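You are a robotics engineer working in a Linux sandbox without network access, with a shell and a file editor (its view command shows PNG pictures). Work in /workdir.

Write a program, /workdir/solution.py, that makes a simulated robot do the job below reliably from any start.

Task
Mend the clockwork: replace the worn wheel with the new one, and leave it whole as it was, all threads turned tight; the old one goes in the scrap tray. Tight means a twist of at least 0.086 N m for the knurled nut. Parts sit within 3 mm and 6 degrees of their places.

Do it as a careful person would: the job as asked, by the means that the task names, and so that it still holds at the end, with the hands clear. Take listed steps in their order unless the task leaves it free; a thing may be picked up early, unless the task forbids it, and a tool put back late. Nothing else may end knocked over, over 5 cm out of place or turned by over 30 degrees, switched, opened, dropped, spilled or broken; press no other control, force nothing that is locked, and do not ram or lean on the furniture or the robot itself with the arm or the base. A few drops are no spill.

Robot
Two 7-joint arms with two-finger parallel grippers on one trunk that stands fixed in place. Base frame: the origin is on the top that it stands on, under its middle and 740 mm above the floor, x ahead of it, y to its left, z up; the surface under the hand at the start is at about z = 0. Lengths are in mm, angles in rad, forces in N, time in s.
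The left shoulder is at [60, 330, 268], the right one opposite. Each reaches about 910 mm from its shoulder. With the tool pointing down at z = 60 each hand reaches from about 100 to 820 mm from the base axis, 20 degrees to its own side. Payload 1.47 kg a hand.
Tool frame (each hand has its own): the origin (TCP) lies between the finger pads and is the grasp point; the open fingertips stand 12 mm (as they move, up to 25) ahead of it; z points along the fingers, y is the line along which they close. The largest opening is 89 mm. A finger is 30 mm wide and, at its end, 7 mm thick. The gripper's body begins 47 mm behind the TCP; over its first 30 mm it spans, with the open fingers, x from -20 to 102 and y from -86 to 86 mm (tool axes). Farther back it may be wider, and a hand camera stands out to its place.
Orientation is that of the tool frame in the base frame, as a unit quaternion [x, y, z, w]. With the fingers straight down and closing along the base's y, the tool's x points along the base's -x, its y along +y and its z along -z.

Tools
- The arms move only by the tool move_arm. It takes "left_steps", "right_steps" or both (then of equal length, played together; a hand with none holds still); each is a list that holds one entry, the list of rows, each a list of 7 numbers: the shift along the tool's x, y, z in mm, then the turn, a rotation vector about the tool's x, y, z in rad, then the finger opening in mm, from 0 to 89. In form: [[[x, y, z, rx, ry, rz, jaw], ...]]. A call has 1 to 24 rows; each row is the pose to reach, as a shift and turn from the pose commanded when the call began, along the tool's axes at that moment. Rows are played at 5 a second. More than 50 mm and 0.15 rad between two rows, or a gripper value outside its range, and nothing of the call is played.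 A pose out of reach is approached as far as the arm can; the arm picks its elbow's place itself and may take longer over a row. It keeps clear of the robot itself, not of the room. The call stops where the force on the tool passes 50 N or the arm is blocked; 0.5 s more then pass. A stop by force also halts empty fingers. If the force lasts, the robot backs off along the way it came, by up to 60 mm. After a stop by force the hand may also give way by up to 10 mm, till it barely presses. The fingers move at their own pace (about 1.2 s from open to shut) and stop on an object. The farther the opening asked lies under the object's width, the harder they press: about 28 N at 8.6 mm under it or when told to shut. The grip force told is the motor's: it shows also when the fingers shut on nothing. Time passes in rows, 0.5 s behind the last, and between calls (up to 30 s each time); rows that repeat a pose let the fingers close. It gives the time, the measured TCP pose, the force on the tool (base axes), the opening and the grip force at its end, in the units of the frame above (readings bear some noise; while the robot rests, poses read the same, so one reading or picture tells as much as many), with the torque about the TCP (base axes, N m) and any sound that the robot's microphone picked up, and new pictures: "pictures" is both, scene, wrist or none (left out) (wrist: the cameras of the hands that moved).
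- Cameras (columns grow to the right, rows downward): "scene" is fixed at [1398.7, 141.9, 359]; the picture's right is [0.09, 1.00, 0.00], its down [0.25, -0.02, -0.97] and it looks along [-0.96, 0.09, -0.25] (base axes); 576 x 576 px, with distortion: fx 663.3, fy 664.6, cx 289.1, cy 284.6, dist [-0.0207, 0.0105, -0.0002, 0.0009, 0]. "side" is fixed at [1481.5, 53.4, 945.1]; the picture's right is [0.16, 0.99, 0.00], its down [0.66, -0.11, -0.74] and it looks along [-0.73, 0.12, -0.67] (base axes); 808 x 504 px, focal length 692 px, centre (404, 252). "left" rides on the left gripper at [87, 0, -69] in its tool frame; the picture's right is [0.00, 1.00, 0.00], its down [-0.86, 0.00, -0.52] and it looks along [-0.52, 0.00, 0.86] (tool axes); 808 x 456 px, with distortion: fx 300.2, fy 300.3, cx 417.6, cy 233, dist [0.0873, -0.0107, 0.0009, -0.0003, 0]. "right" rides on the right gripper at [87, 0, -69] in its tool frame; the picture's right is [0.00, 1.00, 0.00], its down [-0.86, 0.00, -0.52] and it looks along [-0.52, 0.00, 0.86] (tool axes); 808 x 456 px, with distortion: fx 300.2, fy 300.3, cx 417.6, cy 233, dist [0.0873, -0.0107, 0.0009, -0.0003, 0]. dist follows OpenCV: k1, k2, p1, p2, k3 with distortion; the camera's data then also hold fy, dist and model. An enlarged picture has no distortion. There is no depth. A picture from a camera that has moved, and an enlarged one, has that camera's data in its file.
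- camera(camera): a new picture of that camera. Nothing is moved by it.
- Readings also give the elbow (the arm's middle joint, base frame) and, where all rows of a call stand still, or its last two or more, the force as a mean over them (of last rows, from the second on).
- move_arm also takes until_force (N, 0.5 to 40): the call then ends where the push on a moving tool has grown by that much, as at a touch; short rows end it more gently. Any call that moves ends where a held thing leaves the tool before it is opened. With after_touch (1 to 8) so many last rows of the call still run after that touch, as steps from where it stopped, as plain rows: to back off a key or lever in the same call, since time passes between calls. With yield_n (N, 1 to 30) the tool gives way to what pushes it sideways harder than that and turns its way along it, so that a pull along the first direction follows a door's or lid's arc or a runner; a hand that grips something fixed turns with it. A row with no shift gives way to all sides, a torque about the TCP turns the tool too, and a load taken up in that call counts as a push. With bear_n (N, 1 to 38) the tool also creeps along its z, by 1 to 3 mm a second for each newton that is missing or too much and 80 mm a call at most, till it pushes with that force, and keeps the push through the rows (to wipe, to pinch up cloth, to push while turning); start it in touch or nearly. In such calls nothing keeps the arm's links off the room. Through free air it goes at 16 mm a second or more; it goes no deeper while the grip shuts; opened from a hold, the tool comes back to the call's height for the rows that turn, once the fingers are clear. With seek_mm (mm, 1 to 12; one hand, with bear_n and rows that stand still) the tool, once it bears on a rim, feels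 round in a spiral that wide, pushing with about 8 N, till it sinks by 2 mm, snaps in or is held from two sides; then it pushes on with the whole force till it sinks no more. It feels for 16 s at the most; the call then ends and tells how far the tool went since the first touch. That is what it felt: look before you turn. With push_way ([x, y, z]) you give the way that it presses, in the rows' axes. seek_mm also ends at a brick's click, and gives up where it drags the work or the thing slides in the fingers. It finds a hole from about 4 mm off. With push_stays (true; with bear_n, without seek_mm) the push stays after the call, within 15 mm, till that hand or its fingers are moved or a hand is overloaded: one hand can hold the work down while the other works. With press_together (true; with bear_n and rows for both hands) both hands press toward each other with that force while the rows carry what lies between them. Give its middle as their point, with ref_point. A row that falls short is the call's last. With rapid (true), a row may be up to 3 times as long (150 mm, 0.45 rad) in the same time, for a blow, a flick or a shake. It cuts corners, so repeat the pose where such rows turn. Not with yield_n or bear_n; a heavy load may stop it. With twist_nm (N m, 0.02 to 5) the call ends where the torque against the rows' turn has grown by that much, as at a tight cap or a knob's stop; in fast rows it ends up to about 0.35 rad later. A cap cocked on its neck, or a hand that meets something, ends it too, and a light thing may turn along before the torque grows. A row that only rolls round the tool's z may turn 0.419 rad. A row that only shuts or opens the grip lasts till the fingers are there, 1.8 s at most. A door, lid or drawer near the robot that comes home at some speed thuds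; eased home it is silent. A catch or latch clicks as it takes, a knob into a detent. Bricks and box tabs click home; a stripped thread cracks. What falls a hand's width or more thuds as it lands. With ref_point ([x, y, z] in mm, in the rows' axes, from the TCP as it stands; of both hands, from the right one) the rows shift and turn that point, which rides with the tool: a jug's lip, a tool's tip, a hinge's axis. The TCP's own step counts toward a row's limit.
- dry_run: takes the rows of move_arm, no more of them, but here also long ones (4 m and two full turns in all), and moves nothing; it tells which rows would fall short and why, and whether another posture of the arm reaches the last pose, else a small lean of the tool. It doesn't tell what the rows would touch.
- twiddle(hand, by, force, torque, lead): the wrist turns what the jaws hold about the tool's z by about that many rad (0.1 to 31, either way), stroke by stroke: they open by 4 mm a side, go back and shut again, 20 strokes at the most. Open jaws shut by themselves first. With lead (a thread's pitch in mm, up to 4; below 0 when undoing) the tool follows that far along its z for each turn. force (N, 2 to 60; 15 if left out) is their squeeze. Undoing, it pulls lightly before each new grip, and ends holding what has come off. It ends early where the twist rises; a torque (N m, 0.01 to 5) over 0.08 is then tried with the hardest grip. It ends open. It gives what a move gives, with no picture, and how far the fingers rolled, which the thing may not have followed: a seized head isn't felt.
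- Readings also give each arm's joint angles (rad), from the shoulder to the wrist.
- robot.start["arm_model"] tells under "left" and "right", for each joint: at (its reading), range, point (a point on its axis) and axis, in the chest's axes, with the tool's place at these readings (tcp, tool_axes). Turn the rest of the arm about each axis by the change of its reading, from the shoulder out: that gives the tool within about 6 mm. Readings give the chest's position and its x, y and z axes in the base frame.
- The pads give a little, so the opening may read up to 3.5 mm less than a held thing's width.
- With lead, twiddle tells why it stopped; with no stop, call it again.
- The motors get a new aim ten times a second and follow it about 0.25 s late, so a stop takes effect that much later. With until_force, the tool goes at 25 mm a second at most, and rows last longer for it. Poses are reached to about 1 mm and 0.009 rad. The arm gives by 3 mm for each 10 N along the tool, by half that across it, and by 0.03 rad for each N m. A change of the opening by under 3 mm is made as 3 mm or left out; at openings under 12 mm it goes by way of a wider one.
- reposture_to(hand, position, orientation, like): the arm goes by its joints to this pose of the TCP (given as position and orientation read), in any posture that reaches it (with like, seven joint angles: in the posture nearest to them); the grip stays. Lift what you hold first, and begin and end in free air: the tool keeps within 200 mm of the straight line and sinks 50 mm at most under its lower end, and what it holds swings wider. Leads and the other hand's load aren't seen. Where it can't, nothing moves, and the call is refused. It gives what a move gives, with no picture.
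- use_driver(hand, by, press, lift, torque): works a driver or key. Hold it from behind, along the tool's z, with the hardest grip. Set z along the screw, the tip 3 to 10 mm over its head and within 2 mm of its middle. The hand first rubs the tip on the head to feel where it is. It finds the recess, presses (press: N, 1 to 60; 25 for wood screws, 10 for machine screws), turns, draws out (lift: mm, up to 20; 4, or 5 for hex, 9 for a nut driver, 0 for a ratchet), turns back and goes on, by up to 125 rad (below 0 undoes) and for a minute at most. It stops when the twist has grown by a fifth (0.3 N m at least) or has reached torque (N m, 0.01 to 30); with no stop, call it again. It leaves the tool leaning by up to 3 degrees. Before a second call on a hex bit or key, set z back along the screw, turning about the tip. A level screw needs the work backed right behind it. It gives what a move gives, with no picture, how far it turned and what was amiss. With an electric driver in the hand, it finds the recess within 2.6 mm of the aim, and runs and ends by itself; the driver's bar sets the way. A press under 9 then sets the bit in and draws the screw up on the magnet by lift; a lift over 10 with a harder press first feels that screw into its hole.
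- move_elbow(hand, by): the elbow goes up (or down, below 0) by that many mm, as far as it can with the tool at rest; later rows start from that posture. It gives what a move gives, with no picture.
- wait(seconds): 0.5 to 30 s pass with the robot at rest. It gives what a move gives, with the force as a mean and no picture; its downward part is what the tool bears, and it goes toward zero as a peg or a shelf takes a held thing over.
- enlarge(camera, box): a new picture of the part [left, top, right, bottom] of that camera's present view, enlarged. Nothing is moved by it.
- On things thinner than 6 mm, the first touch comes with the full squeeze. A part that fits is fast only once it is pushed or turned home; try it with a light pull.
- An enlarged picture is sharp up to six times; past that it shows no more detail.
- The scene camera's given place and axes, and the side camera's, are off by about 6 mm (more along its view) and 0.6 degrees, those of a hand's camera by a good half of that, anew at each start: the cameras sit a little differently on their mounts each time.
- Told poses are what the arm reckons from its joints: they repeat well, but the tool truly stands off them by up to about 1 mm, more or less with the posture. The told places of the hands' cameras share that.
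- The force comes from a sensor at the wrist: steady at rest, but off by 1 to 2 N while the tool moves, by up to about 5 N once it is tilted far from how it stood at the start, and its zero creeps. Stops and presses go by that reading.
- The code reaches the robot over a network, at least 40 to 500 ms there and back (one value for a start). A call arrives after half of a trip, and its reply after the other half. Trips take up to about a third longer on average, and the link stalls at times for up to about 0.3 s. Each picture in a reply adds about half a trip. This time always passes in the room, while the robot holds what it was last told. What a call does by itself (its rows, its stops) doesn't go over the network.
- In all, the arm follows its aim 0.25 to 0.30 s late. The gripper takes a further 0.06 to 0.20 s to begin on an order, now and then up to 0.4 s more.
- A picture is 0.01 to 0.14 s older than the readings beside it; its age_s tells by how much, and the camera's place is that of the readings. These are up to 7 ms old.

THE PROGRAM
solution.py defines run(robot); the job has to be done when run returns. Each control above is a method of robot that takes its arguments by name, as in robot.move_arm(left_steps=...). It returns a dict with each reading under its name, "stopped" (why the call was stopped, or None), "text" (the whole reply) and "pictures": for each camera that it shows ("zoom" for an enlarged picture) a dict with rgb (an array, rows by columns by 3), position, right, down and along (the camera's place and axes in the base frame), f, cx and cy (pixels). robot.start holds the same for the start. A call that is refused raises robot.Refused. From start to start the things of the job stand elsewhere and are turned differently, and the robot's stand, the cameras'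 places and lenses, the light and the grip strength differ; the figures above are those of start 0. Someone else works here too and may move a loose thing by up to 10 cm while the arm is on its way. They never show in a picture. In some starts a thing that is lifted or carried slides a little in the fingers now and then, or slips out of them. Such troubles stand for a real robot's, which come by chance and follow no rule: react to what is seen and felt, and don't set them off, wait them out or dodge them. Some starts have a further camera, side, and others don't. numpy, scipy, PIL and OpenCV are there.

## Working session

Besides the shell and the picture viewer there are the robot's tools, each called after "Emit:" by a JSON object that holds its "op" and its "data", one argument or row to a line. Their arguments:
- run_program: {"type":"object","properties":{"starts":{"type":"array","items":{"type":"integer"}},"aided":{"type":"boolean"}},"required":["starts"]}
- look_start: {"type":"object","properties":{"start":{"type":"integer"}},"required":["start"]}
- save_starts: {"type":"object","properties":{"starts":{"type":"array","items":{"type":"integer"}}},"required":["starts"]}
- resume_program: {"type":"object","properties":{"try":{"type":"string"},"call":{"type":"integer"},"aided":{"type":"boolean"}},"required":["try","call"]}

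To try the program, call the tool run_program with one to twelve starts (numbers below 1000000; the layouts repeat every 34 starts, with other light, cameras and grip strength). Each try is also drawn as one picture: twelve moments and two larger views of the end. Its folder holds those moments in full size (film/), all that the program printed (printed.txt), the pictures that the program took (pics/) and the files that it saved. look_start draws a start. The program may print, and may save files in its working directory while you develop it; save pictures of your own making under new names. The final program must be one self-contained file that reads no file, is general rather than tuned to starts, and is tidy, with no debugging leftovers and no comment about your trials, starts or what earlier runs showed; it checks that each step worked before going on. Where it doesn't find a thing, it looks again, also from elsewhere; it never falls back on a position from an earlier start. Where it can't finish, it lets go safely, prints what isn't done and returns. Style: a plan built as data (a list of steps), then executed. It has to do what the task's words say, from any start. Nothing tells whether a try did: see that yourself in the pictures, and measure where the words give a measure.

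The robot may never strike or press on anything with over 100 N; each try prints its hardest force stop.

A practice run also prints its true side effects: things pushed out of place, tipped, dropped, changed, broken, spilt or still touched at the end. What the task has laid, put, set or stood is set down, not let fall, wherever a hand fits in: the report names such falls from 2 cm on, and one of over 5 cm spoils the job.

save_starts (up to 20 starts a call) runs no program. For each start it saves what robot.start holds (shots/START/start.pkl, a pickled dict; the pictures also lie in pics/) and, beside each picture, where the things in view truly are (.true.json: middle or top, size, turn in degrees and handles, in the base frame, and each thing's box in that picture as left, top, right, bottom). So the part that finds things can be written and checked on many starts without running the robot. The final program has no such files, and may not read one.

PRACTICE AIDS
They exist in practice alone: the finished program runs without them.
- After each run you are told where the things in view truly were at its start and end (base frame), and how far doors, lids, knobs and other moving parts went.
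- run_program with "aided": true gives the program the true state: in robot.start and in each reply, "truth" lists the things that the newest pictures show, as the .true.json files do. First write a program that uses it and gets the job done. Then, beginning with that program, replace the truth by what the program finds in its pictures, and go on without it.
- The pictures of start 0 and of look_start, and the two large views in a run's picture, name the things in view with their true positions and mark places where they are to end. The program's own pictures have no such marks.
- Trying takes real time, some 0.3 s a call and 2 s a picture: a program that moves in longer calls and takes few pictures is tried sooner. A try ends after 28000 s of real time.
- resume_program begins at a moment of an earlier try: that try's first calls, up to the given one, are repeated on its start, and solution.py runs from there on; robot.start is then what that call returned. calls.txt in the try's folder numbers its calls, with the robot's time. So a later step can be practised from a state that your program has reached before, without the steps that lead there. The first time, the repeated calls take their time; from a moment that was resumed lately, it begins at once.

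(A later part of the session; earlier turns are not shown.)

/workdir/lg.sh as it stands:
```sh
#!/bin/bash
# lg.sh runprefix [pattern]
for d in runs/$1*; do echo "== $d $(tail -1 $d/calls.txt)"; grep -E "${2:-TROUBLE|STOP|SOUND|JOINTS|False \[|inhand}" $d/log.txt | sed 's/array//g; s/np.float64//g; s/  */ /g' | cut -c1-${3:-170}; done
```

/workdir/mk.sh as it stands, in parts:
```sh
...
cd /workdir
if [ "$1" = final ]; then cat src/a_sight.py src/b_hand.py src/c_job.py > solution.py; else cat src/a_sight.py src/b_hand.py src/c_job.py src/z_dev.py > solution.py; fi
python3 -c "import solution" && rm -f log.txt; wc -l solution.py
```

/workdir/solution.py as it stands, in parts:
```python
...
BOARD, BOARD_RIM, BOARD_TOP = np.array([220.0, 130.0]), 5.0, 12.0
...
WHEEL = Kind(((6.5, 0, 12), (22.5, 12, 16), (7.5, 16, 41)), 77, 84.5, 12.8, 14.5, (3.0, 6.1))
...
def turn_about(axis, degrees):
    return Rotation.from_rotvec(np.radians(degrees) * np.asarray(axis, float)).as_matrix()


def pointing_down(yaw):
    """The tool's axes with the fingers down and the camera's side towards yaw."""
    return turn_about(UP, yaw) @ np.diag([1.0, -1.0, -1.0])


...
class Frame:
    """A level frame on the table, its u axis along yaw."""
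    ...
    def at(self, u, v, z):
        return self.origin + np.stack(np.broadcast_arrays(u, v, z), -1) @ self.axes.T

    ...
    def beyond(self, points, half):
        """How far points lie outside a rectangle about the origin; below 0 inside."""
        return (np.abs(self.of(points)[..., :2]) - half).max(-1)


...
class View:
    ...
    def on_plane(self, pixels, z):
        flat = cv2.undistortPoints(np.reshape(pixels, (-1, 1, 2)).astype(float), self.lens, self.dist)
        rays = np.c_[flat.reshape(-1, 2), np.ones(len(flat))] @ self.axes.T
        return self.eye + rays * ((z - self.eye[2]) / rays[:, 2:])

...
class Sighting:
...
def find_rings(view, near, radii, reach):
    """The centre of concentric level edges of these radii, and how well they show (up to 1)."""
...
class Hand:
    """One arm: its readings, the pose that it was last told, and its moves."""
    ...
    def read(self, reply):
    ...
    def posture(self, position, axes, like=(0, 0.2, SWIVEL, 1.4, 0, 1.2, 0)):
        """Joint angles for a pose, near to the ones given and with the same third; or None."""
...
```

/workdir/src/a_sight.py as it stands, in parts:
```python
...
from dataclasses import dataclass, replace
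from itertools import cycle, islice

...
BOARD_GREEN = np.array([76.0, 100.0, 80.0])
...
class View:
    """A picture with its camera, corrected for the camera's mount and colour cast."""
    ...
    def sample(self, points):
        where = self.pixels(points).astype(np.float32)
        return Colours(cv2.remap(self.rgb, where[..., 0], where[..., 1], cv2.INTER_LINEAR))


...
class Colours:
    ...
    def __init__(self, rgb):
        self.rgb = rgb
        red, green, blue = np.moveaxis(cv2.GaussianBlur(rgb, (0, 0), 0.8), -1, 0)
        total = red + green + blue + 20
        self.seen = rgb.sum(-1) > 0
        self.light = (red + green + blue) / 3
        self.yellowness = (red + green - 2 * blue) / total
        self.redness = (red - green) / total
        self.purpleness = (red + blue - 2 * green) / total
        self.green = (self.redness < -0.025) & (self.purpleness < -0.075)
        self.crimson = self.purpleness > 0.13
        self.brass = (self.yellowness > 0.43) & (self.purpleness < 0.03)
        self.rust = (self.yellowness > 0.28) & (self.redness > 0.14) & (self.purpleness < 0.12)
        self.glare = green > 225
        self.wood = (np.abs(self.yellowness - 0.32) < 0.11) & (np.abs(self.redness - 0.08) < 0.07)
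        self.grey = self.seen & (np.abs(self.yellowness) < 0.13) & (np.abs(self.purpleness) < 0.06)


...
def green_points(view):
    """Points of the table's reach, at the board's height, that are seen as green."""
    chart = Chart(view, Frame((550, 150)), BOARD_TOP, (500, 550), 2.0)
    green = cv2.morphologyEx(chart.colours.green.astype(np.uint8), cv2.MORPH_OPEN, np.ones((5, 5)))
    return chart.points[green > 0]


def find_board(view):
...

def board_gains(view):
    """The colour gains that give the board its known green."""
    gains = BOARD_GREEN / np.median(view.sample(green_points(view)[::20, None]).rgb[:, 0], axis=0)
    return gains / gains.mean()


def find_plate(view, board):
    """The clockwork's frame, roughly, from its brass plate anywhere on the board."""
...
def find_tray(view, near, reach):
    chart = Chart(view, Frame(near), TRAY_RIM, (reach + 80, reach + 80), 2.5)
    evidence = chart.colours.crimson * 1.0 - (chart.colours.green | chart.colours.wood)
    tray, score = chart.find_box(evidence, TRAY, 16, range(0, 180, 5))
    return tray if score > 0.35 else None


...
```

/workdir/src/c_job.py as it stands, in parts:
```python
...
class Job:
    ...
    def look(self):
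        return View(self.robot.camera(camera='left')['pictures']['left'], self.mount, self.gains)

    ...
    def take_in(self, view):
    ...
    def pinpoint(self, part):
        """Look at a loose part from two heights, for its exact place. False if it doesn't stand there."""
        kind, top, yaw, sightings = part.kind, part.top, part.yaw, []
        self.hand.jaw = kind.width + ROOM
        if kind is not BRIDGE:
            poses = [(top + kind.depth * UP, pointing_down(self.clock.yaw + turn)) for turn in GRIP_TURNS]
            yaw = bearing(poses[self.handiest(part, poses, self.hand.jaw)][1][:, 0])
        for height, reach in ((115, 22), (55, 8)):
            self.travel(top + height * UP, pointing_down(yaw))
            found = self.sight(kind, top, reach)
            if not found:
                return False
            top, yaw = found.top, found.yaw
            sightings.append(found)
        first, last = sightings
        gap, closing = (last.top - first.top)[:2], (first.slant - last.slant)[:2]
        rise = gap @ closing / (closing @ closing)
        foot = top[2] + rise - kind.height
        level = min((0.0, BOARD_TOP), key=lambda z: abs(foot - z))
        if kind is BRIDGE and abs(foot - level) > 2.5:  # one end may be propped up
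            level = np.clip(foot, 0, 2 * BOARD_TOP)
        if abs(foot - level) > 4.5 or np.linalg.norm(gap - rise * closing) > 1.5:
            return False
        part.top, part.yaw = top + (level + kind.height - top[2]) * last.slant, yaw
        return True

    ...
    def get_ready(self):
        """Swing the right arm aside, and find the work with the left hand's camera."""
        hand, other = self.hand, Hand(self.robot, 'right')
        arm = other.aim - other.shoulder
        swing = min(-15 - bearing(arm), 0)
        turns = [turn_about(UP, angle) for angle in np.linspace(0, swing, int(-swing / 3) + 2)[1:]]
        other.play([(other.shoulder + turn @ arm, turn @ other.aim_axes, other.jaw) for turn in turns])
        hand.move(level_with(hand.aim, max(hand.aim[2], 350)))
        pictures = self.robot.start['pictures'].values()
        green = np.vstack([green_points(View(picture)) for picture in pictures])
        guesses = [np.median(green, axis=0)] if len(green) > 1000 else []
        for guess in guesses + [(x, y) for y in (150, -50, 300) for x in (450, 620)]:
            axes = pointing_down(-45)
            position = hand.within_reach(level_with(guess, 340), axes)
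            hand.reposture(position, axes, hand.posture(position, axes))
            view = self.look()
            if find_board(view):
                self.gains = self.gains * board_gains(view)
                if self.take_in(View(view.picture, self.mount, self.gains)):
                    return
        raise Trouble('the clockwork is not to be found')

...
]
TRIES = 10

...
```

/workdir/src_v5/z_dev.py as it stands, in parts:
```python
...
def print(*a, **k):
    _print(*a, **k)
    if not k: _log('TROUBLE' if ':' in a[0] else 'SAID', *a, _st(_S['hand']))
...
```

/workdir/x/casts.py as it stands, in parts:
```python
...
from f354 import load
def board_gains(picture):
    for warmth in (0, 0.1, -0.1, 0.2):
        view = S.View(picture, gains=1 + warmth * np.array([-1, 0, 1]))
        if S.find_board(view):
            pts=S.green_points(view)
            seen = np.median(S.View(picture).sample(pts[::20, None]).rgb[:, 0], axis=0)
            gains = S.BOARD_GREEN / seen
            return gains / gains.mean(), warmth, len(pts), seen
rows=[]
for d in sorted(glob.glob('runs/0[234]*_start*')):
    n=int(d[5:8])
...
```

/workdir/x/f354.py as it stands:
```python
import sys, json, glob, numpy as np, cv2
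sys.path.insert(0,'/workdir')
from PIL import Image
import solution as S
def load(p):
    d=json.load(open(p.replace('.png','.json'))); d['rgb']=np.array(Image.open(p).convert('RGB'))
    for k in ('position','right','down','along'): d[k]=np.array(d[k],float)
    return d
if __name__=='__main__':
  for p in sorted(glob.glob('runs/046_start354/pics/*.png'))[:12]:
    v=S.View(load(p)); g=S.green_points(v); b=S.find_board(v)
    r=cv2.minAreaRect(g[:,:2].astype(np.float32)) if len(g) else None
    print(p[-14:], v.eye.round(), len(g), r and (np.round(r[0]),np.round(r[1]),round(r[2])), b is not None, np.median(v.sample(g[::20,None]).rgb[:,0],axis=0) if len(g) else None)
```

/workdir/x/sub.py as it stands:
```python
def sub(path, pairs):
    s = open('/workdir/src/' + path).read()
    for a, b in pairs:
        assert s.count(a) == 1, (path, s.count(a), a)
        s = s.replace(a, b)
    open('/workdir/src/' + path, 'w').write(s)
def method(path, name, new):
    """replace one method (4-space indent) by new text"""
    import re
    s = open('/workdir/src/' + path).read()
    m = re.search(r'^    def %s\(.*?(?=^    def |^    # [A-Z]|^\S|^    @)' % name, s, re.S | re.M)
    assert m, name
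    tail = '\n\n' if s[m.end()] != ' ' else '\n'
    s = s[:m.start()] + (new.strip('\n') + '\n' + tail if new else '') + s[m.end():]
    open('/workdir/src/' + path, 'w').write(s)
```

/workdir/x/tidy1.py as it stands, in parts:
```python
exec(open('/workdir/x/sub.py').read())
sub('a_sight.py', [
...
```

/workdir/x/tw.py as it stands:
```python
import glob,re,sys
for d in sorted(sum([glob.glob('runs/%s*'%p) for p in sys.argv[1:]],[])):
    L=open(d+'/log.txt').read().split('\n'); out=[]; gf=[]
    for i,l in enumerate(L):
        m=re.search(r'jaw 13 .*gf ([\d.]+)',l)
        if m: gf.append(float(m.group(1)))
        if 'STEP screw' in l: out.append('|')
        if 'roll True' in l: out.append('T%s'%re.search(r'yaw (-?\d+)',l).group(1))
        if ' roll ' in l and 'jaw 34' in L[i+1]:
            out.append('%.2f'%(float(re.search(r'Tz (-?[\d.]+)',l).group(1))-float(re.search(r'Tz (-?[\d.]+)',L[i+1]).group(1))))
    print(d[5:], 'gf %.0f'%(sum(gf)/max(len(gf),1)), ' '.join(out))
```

View /workdir/v/f354.png

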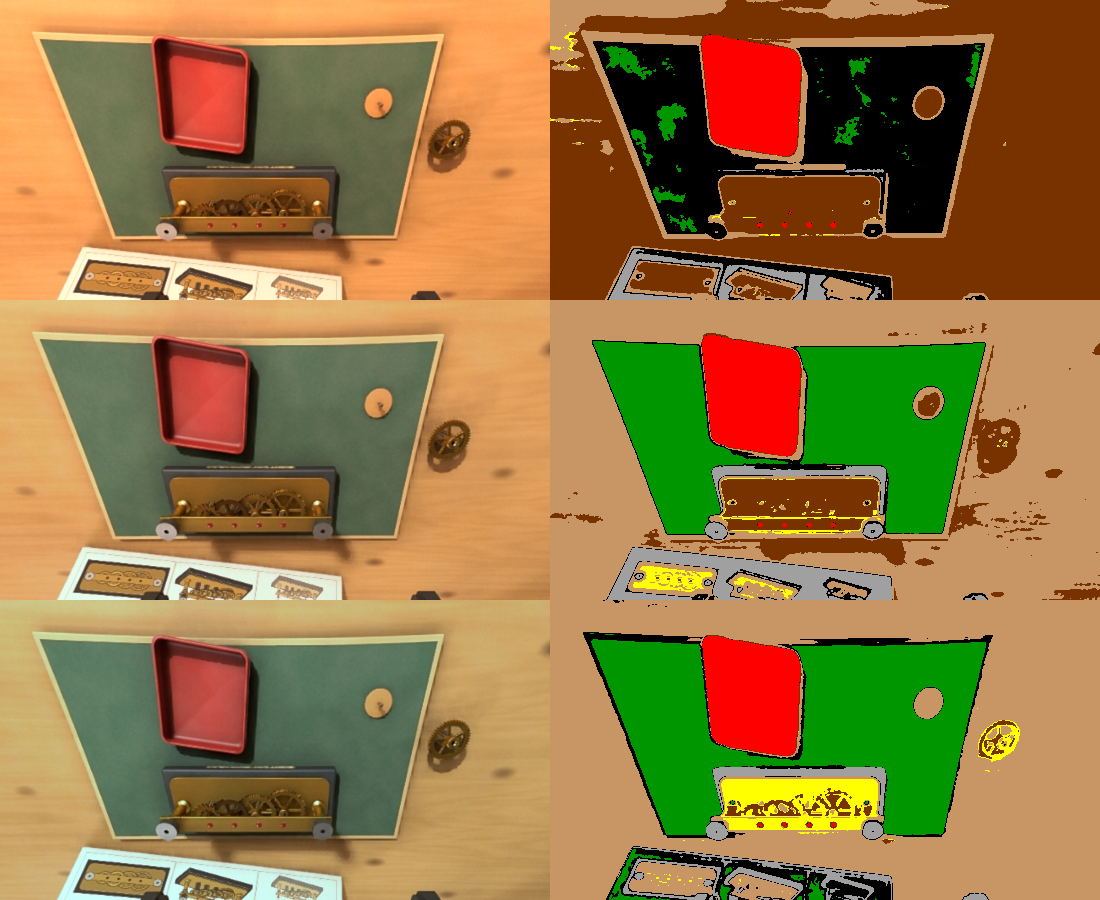

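```bash
cd /workdir && cat > x/fix2.py <<'EOF'
exec(open('/workdir/x/sub.py').read())
sub('a_sight.py', [
("""        self.green = (self.redness < -0.025) & (self.purpleness < -0.075)
""", """        self.green = (self.redness < -0.025) & (self.purpleness < -0.075) & (self.light < 180)
"""),
('''def board_gains(view):
    """The colour gains that give the board its known green."""
    gains = BOARD_GREEN / np.median(view.sample(green_points(view)[::20, None]).rgb[:, 0], axis=0)
    return gains / gains.mean()
''', '''def board_gains(picture):
    """The colour gains that give the board its known green, in warm or cold light; None if it isn't there."""
    for warmth in (0, 0.1, -0.1, 0.2, 0.3):
        view = View(picture, gains=np.array([1 - warmth, 1, 1 + warmth]))
        if find_board(view):
            seen = View(picture).sample(green_points(view)[::20, None]).rgb[:, 0]
            gains = BOARD_GREEN / np.median(seen, axis=0)
            return gains / gains.mean()
    return None
'''.replace("in warm or cold light; None if it isn't there", "in any light; None if it isn't there")),
])
sub('c_job.py', [
("""            view = self.look()
            if find_board(view):
                self.gains = self.gains * board_gains(view)
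                if self.take_in(View(view.picture, self.mount, self.gains)):
                    return
""", """            picture = self.look().picture
            gains = board_gains(picture)
            if gains is not None and self.take_in(View(picture, self.mount, gains)):
                self.gains = gains
                return
"""),
])
EOF
python3 x/fix2.py && ./mk.sh && cat > x/casts2.py <<'EOF'
import sys, json, glob, numpy as np, cv2, os
sys.path.insert(0,'/workdir'); sys.path.insert(0,'/workdir/x')
import solution as S
from f354 import load
from multiprocessing import Pool
CASTS=[(1,1,1),(1.12,1,.88),(1.2,1,.8),(.88,1,1.12),(.8,1,1.2),(1.05,.94,1.05),(.95,1.06,.95),(1.3,1.2,1.05),(.6,.6,.6)]
def one(d):
    ps=[p for p in sorted(glob.glob(d+'/pics/*_left.png')) if not os.path.basename(p).startswith('000')]
    pic=load(ps[0]); raw=pic['rgb']; out=[]
    for c in CASTS:
        pic['rgb']=np.clip(raw*np.array(c),0,255).astype(np.uint8)
        g=S.board_gains(pic)
        if g is None: out.append('G'); continue
        v=S.View(pic,gains=g); b=S.find_board(v)
        out.append('B' if not b else 'P' if not S.find_plate(v,b) else 'T' if not S.find_tray(v,b.origin,280) else '.')
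    return d[5:],''.join(out)
if __name__=='__main__':
    ds=[d for d in sorted(glob.glob('runs/0[234]*_start*')) if int(d[5:8]) in (20,29,30,32,37,44,46)]
    with Pool(os.cpu_count()) as p: res=p.map(one,ds)
    print(len(res)); [print(*r) for r in res if set(r[1])!={'.'}]
EOF
nproc; time python3 x/casts2.py
```

```text
1617 solution.py
2
74
020_start200 ..B..G...
020_start201 .....G...
020_start203 .....G...
020_start204 ....G.G..
029_start208 .....G...
029_start209 .....G...
029_start211 .....G...
029_start212 .....G...
029_start213 .....G...
029_start214 .....G...
029_start215 .....G...
029_start217 .....G...
029_start218 .....G...
029_start219 .....G...
029_start220 ..B......
030_start221 .....G...
030_start224 .....G...
030_start226 .....G...
030_start227 .....G...
030_start228 .....G...
030_start229 .....G...
030_start231 .....G...
030_start232 .....G...
032_start260 .....G...
032_start261 .....G...
037_start273 .....G...
037_start275 .....G...
037_start277 .....G...
037_start278 .....G...
037_start282 .....G...
037_start294 .....G...
037_start295 .....G...
044_start319 .....G...
044_start320 .....G...
044_start321 .....G...
044_start322 .....G...
044_start323 .....G...
044_start326 .....G...
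044_start327 .....G...
044_start330 ....G....
044_start331 .....G...
044_start332 .....G...
044_start333 .....G...
046_start348 .....G...
046_start349 ....G.G..
046_start350 .....G...
046_start351 .....G...
046_start352 .....G...
046_start354 .BB....BB
046_start355 .....G...
046_start356 .....G...
046_start357 .....G...
real	3m49.736s
user	6m33.270s
sys	0m28.342s
```

```bash
cd /workdir && cat > x/fix3.py <<'EOF'
exec(open('/workdir/x/sub.py').read())
sub('a_sight.py', [
("""    for warmth in (0, 0.1, -0.1, 0.2, 0.3):
        view = View(picture, gains=np.array([1 - warmth, 1, 1 + warmth]))
""", """    for tint, warmth in product((0, 0.1), (0, 0.1, -0.1, 0.2, -0.2)):
        view = View(picture, gains=1 + np.array([-warmth, tint, warmth]))
"""),
("from itertools import cycle, islice", "from itertools import cycle, islice, product"),
])
EOF
python3 x/fix3.py && ./mk.sh
```

```text
1617 solution.py
```

Emit:
{"op": "run_program", "data": {
  "starts": [354,347]
}}

```text
start 354: the program ran to its end; ended at 876 s after 406 calls; force stops 0; side effects: none; picture: runs/047_start354/film.png
truly, at the start (base frame, mm): barrel wheel middle [502.0, 283.0, 50.0], turned 45.0 degrees; six spoke wheel middle [527.0, 308.0, 53.0], turned 45.0 degrees; escape wheel middle [572.0, 353.0, 60.0], turned 45.0 degrees; new wheel middle [417.0, 81.0, 21.0], turned -30.0 degrees; movement bridge middle [534.0, 315.0, 85.0], turned 45.0 degrees; knurled nut middle [469.0, 250.0, 98.0], turned 45.0 degrees; knurled nut middle [599.0, 380.0, 98.0], turned 45.0 degrees; worn wheel middle [551.0, 332.0, 57.0], turned 45.0 degrees; scrap tray top [660.0, 255.0, 16.0], turned 127.0 degrees; clock leaflet middle [438.0, 523.0, 133.0], turned 36.0 degrees; clockwork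 middle [534.0, 315.0, 55.0], turned 45.0 degrees
truly, at the end (base frame, mm): barrel wheel middle [502.0, 283.0, 50.0], turned 45.0 degrees; six spoke wheel middle [528.0, 308.0, 53.0], turned 45.0 degrees; escape wheel middle [572.0, 353.0, 60.0], turned 46.0 degrees; new wheel middle [551.0, 332.0, 57.0], turned -30.0 degrees; movement bridge middle [534.0, 315.0, 84.0], turned 45.0 degrees; knurled nut middle [469.0, 250.0, 98.0], turned 75.0 degrees; knurled nut middle [599.0, 380.0, 98.0], turned 74.0 degrees; worn wheel middle [650.0, 257.0, 37.0], turned 0.0 degrees; scrap tray top [660.0, 255.0, 16.0], turned 127.0 degrees; scrap tray middle [660.0, 255.0, 23.0], turned 127.0 degrees; clockwork middle [534.0, 315.0, 55.0], turned 45.0 degrees; green project board middle [576.0, 272.0, 16.0], turned 45.0 degrees; clock leaflet middle [438.0, 523.0, 133.0], turned 36.0 degrees
The clockwork is mended.

start 347: the program ran to its end; ended at 878 s after 437 calls; force stops 0; side effects: none; picture: runs/047_start347/film.png
truly, at the start (base frame, mm): barrel wheel middle [396.0, 248.0, 50.0], turned 45.0 degrees; six spoke wheel middle [421.0, 273.0, 53.0], turned 45.0 degrees; escape wheel middle [466.0, 318.0, 60.0], turned 45.0 degrees; new wheel middle [458.0, 103.0, 33.0], turned 38.0 degrees; movement bridge middle [428.0, 279.0, 85.0], turned 45.0 degrees; knurled nut middle [363.0, 214.0, 98.0], turned 45.0 degrees; knurled nut middle [493.0, 344.0, 98.0], turned 45.0 degrees; worn wheel middle [445.0, 296.0, 57.0], turned 45.0 degrees; scrap tray top [626.0, 294.0, 16.0], turned 45.0 degrees; clock leaflet middle [326.0, 507.0, 133.0], turned 37.0 degrees; clockwork middle [428.0, 279.0, 55.0], turned 45.0 degrees; green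 project board middle [470.0, 237.0, 16.0], turned 45.0 degrees; scrap tray middle [626.0, 294.0, 23.0], turned 45.0 degrees
truly, at the end (base frame, mm): barrel wheel middle [396.0, 248.0, 50.0], turned 45.0 degrees; six spoke wheel middle [421.0, 273.0, 53.0], turned 45.0 degrees; escape wheel middle [466.0, 318.0, 60.0], turned 45.0 degrees; new wheel middle [445.0, 296.0, 57.0], turned 38.0 degrees; movement bridge middle [428.0, 279.0, 84.0], turned 45.0 degrees; knurled nut middle [363.0, 214.0, 98.0], turned 83.0 degrees; knurled nut middle [493.0, 344.0, 98.0], turned 78.0 degrees; worn wheel middle [615.0, 294.0, 37.0], turned 0.0 degrees; scrap tray top [626.0, 293.0, 16.0], turned 45.0 degrees; clockwork middle [428.0, 279.0, 55.0], turned 45.0 degrees; green project board middle [470.0, 237.0, 16.0], turned 45.0 degrees; scrap tray middle [626.0, 293.0, 23.0], turned 45.0 degrees; clock leaflet middle [326.0, 507.0, 133.0], turned 37.0 degrees
screw the near nut tight: the near nut has slid between the fingers
The clockwork is mended.
```

```bash
cd /workdir && ./lg.sh 047 "TROUBLE|SAID|HOME" 170; python3 x/tw.py 047; ls runs/046_start347/pics/*.png | sed 's/.*\///; s/.png//' | sed -n '55,175p' | tr '\n' ' '; cat mont.py | head -30
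```

```text
== runs/047_start347 437 877.5 s move_arm
 223 459.2 HOME new wheel off [-0.17 0.21 0.1 ]
 253 502.6 HOME escape wheel off [ 0.3 -0.17 0.5 ]
 293 562.5 HOME bridge off [ 0.34 -0. 0.4 ]
 373 726.9 TROUBLE screw the near nut tight: the near nut has slid between the fingers p [362.4 214.3 137.7] e [0.05 0.18 0.16] F [ 0.2 -0.7 -1.3] Tz 0.01 w 23.5
 437 877.5 SAID The clockwork is mended. p [483.8 180.2 280.2] e [-0.25 -0.3 0.16] F [ 0.2 -0.6 -0.5] Tz 0.02 w 34.3
== runs/047_start354 406 875.4 s move_arm
 219 476.2 HOME new wheel off [ 0.03 0.04 -0.1 ]
 249 523.1 HOME escape wheel off [0.7 0.61 0. ]
 287 585.4 HOME bridge off [ 0.05 0.51 -0.1 ]
 406 875.4 SAID The clockwork is mended. p [590. 214.9 279.8] e [ 0.15 -0.36 -0.16] F [0.6 0.7 0.6] Tz 0.0 w 34.6
047_start347 gf 21 | T-89 0.10 | T-86 0.11
047_start354 gf 27 | T-90 0.14 | T-88 0.16
294_left 296_zoom 298_left 301_zoom 307_zoom 310_zoom 323_left 325_left 327_zoom 329_zoom 333_zoom 337_zoom 345_zoom 356_left 359_left 362_zoom 365_zoom 369_zoom 374_zoom 385_zoom 396_left 398_left 400_zoom 403_zoom 408_left 410_zoom 412_left 414_zoom 417_zoom 420_zoom 437_zoom 440_zoom 443_zoom 458_zoom 461_zoom 463_zoom 467_left 470_left 474_zoom 476_zoom 480_zoom 486_zoom 498_left 501_zoom 503_left 505_left 507_zoom 509_zoom 513_zoom 517_zoom 529_left 532_zoom 535_left 537_left 543_zoom 546_zoom 551_zoom 557_zoom 566_left 569_zoom 571_left 573_left 575_zoom 577_zoom 581_zoom 585_zoom 625_left 627_zoom 630_left 632_left 635_zoom 637_zoom 641_zoom 645_zoom 690_left 693_zoom import sys,cv2,numpy as np
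def mont(files,out,cols=3,scale=1.0,labels=None):
    ims=[cv2.imread(f) if isinstance(f,str) else f for f in files]
    ims=[cv2.resize(i,None,fx=scale,fy=scale,interpolation=cv2.INTER_AREA if scale<1 else cv2.INTER_CUBIC) for i in ims]
    h=max(i.shape[0] for i in ims); w=max(i.shape[1] for i in ims)
    rows=(len(ims)+cols-1)//cols
    M=np.zeros((rows*h,cols*w,3),np.uint8)
    for k,i in enumerate(ims):
        i=i.copy()
        lab=labels[k] if labels else (files[k][-28:] if isinstance(files[k],str) else str(k))
        cv2.putText(i,lab,(3,14),0,0.5,(0,0,0),3);cv2.putText(i,lab,(3,14),0,0.5,(0,255,255),1)
        M[k//cols*h:k//cols*h+i.shape[0],k%cols*w:k%cols*w+i.shape[1]]=i
    cv2.imwrite(out,M)
if __name__=='__main__':
    mont(sys.argv[4:],sys.argv[1],int(sys.argv[2]),float(sys.argv[3]))
```

```bash
cd /workdir && P=runs/046_start347/pics; python3 mont.py v/a.png 4 0.42 $(for n in 329_zoom 333_zoom 337_zoom 345_zoom 356_left 362_zoom 365_zoom 369_zoom 374_zoom 385_zoom 396_left 400_zoom 403_zoom 410_zoom 414_zoom 417_zoom 420_zoom 437_zoom 440_zoom 443_zoom; do echo $P/$n.png; done)
```

```text
(no output)
```

View /workdir/v/a.png

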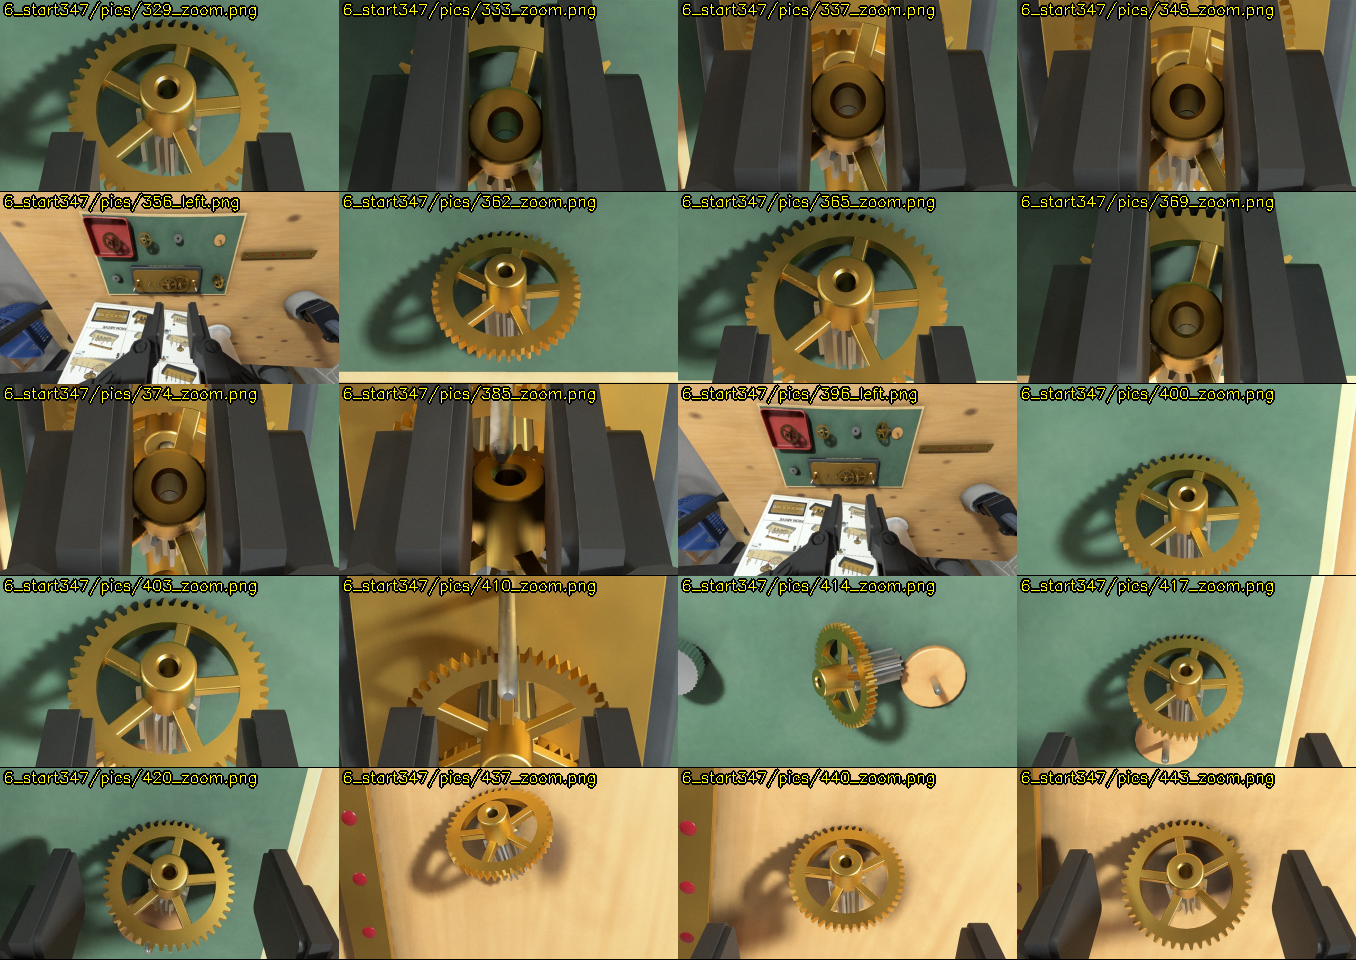

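```bash
cd /workdir && P=runs/046_start347/pics; ls $P/*.png | sed 's/.*\///; s/.png//' | sed -n '38,62p' | tr '\n' ' '; python3 mont.py v/a.png 3 0.5 $(ls $P/*.png | sed -n '52,63p'); cat > x/reach347.py <<'EOF'
import sys, pickle, numpy as np
sys.path.insert(0,'/workdir')
import solution as S
class R: pass
r=R(); r.start=pickle.load(open('shots/7/start.pkl','rb')); h=S.Hand(r,'left')
for org in ((428,279),(463,244),(534,315),(605,244)):
  c=S.Frame(org,45)
  for tilt in (33,59,67):
    ax=S.pointing_down(45-180)@S.turn_about((0,1,0),tilt)
    print(org,tilt, [''.join('.#'[h.posture(c.at(u,v,45),ax) is not None] for u in range(-450,300,50)) for v in (-150,-100,-50)])
EOF
python3 x/reach347.py
```

```text
234_left 237_zoom 241_zoom 245_zoom 249_zoom 253_left 255_zoom 258_left 260_zoom 262_zoom 265_zoom 273_left 275_zoom 277_left 279_zoom 282_zoom 285_zoom 294_left 296_zoom 298_left 301_zoom 307_zoom 310_zoom 323_left 325_left (428, 279) 33 ['##############.', '##############.', '###############']
(428, 279) 59 ['############...', '############...', '#####.......#..']
(428, 279) 67 ['###########....', '#####...####...', '#..........#...']
(463, 244) 33 ['#############..', '##############.', '##############.']
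(463, 244) 59 ['###########....', '############...', '############...']
(463, 244) 67 ['##########.....', '###########....', '#####...####...']
(534, 315) 33 ['###########....', '############...', '############...']
(534, 315) 59 ['#########......', '##########.....', '##########.....']
(534, 315) 67 ['########.......', '#########......', '###...####.....']
(605, 244) 33 ['########.......', '##########.....', '###########....']
(605, 244) 59 ['######.........', '########.......', '#########......']
(605, 244) 67 ['######.........', '#######........', '########.......']
```

View /workdir/v/a.png

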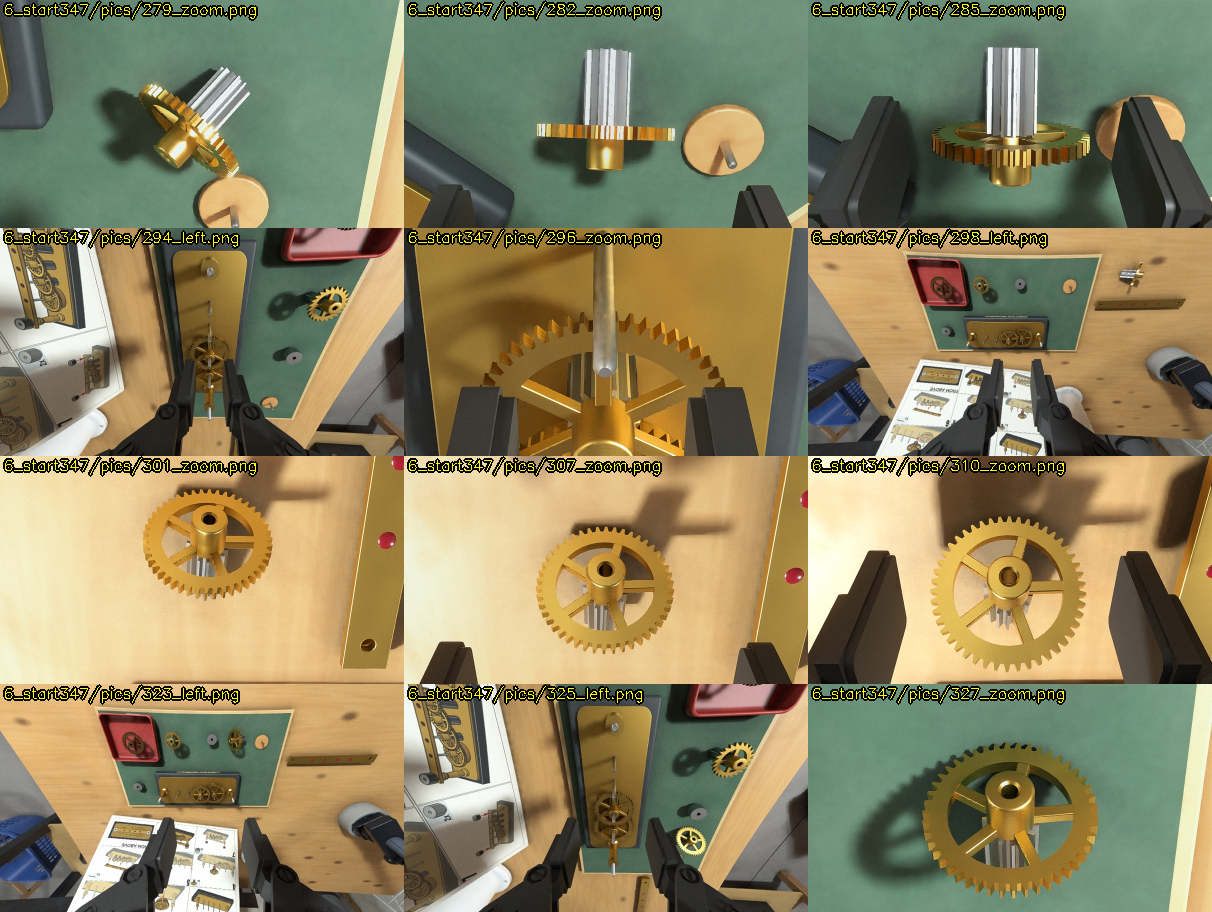

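```bash
cd /workdir && cat > x/fix4.py <<'EOF'
exec(open('/workdir/x/sub.py').read())
sub('c_job.py', [
("""        foot = top[2] + rise - kind.height
        level = min((0.0, BOARD_TOP), key=lambda z: abs(foot - z))
""", """        foot, off_board = top[2] + rise - kind.height, self.board.beyond(top + rise * last.slant, BOARD)
        on_board = off_board < 0 if abs(off_board) > 8 else foot > BOARD_TOP / 2
        level = BOARD_TOP if on_board else 0.0
"""),
("TRIES = 10", "TRIES = 15"),
])
EOF
python3 x/fix4.py && ./mk.sh && cat > x/t347.py <<'EOF'
import sys, numpy as np
sys.path.insert(0,'/workdir'); sys.path.insert(0,'/workdir/x')
import solution as S
from f354 import load
P='runs/046_start347/pics/'
board=S.find_board(S.View(load(P+'323_left.png'))); print(board.origin, board.yaw)
for a,b in (('327','329'),('362','365'),('400','403')):
    ss=[]
    for n in (a,b):
        v=S.View(load(P+n+'_zoom.png')); near=v.on_plane([[v.rgb.shape[1]/2,v.rgb.shape[0]/2]],53)[0]
        top,sc=S.find_rings(v,near,S.WHEEL.rings,22); ss.append(S.Sighting(top,0,v.eye))
    f,l=ss; gap,cl=(l.top-f.top)[:2],(f.slant-l.slant)[:2]; rise=gap@cl/(cl@cl)
    print(a,'foot %.1f'%(53+rise-41),'off board %.0f'%board.beyond(l.top+rise*l.slant,S.BOARD))
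EOF
python3 x/t347.py | grep -v rings; ./mk.sh final; awk 'length > 108 {print FILENAME": "FNR": "length}' solution.py; mkdir -p src_v6; cp src/* src_v6/
```

```text
1618 solution.py
[473.01 235.21   0.  ] 44.75409698486328
327 foot -3.1 off board -60
362 foot -1.6 off board -60
400 foot -4.5 off board -59
1513 solution.py
```

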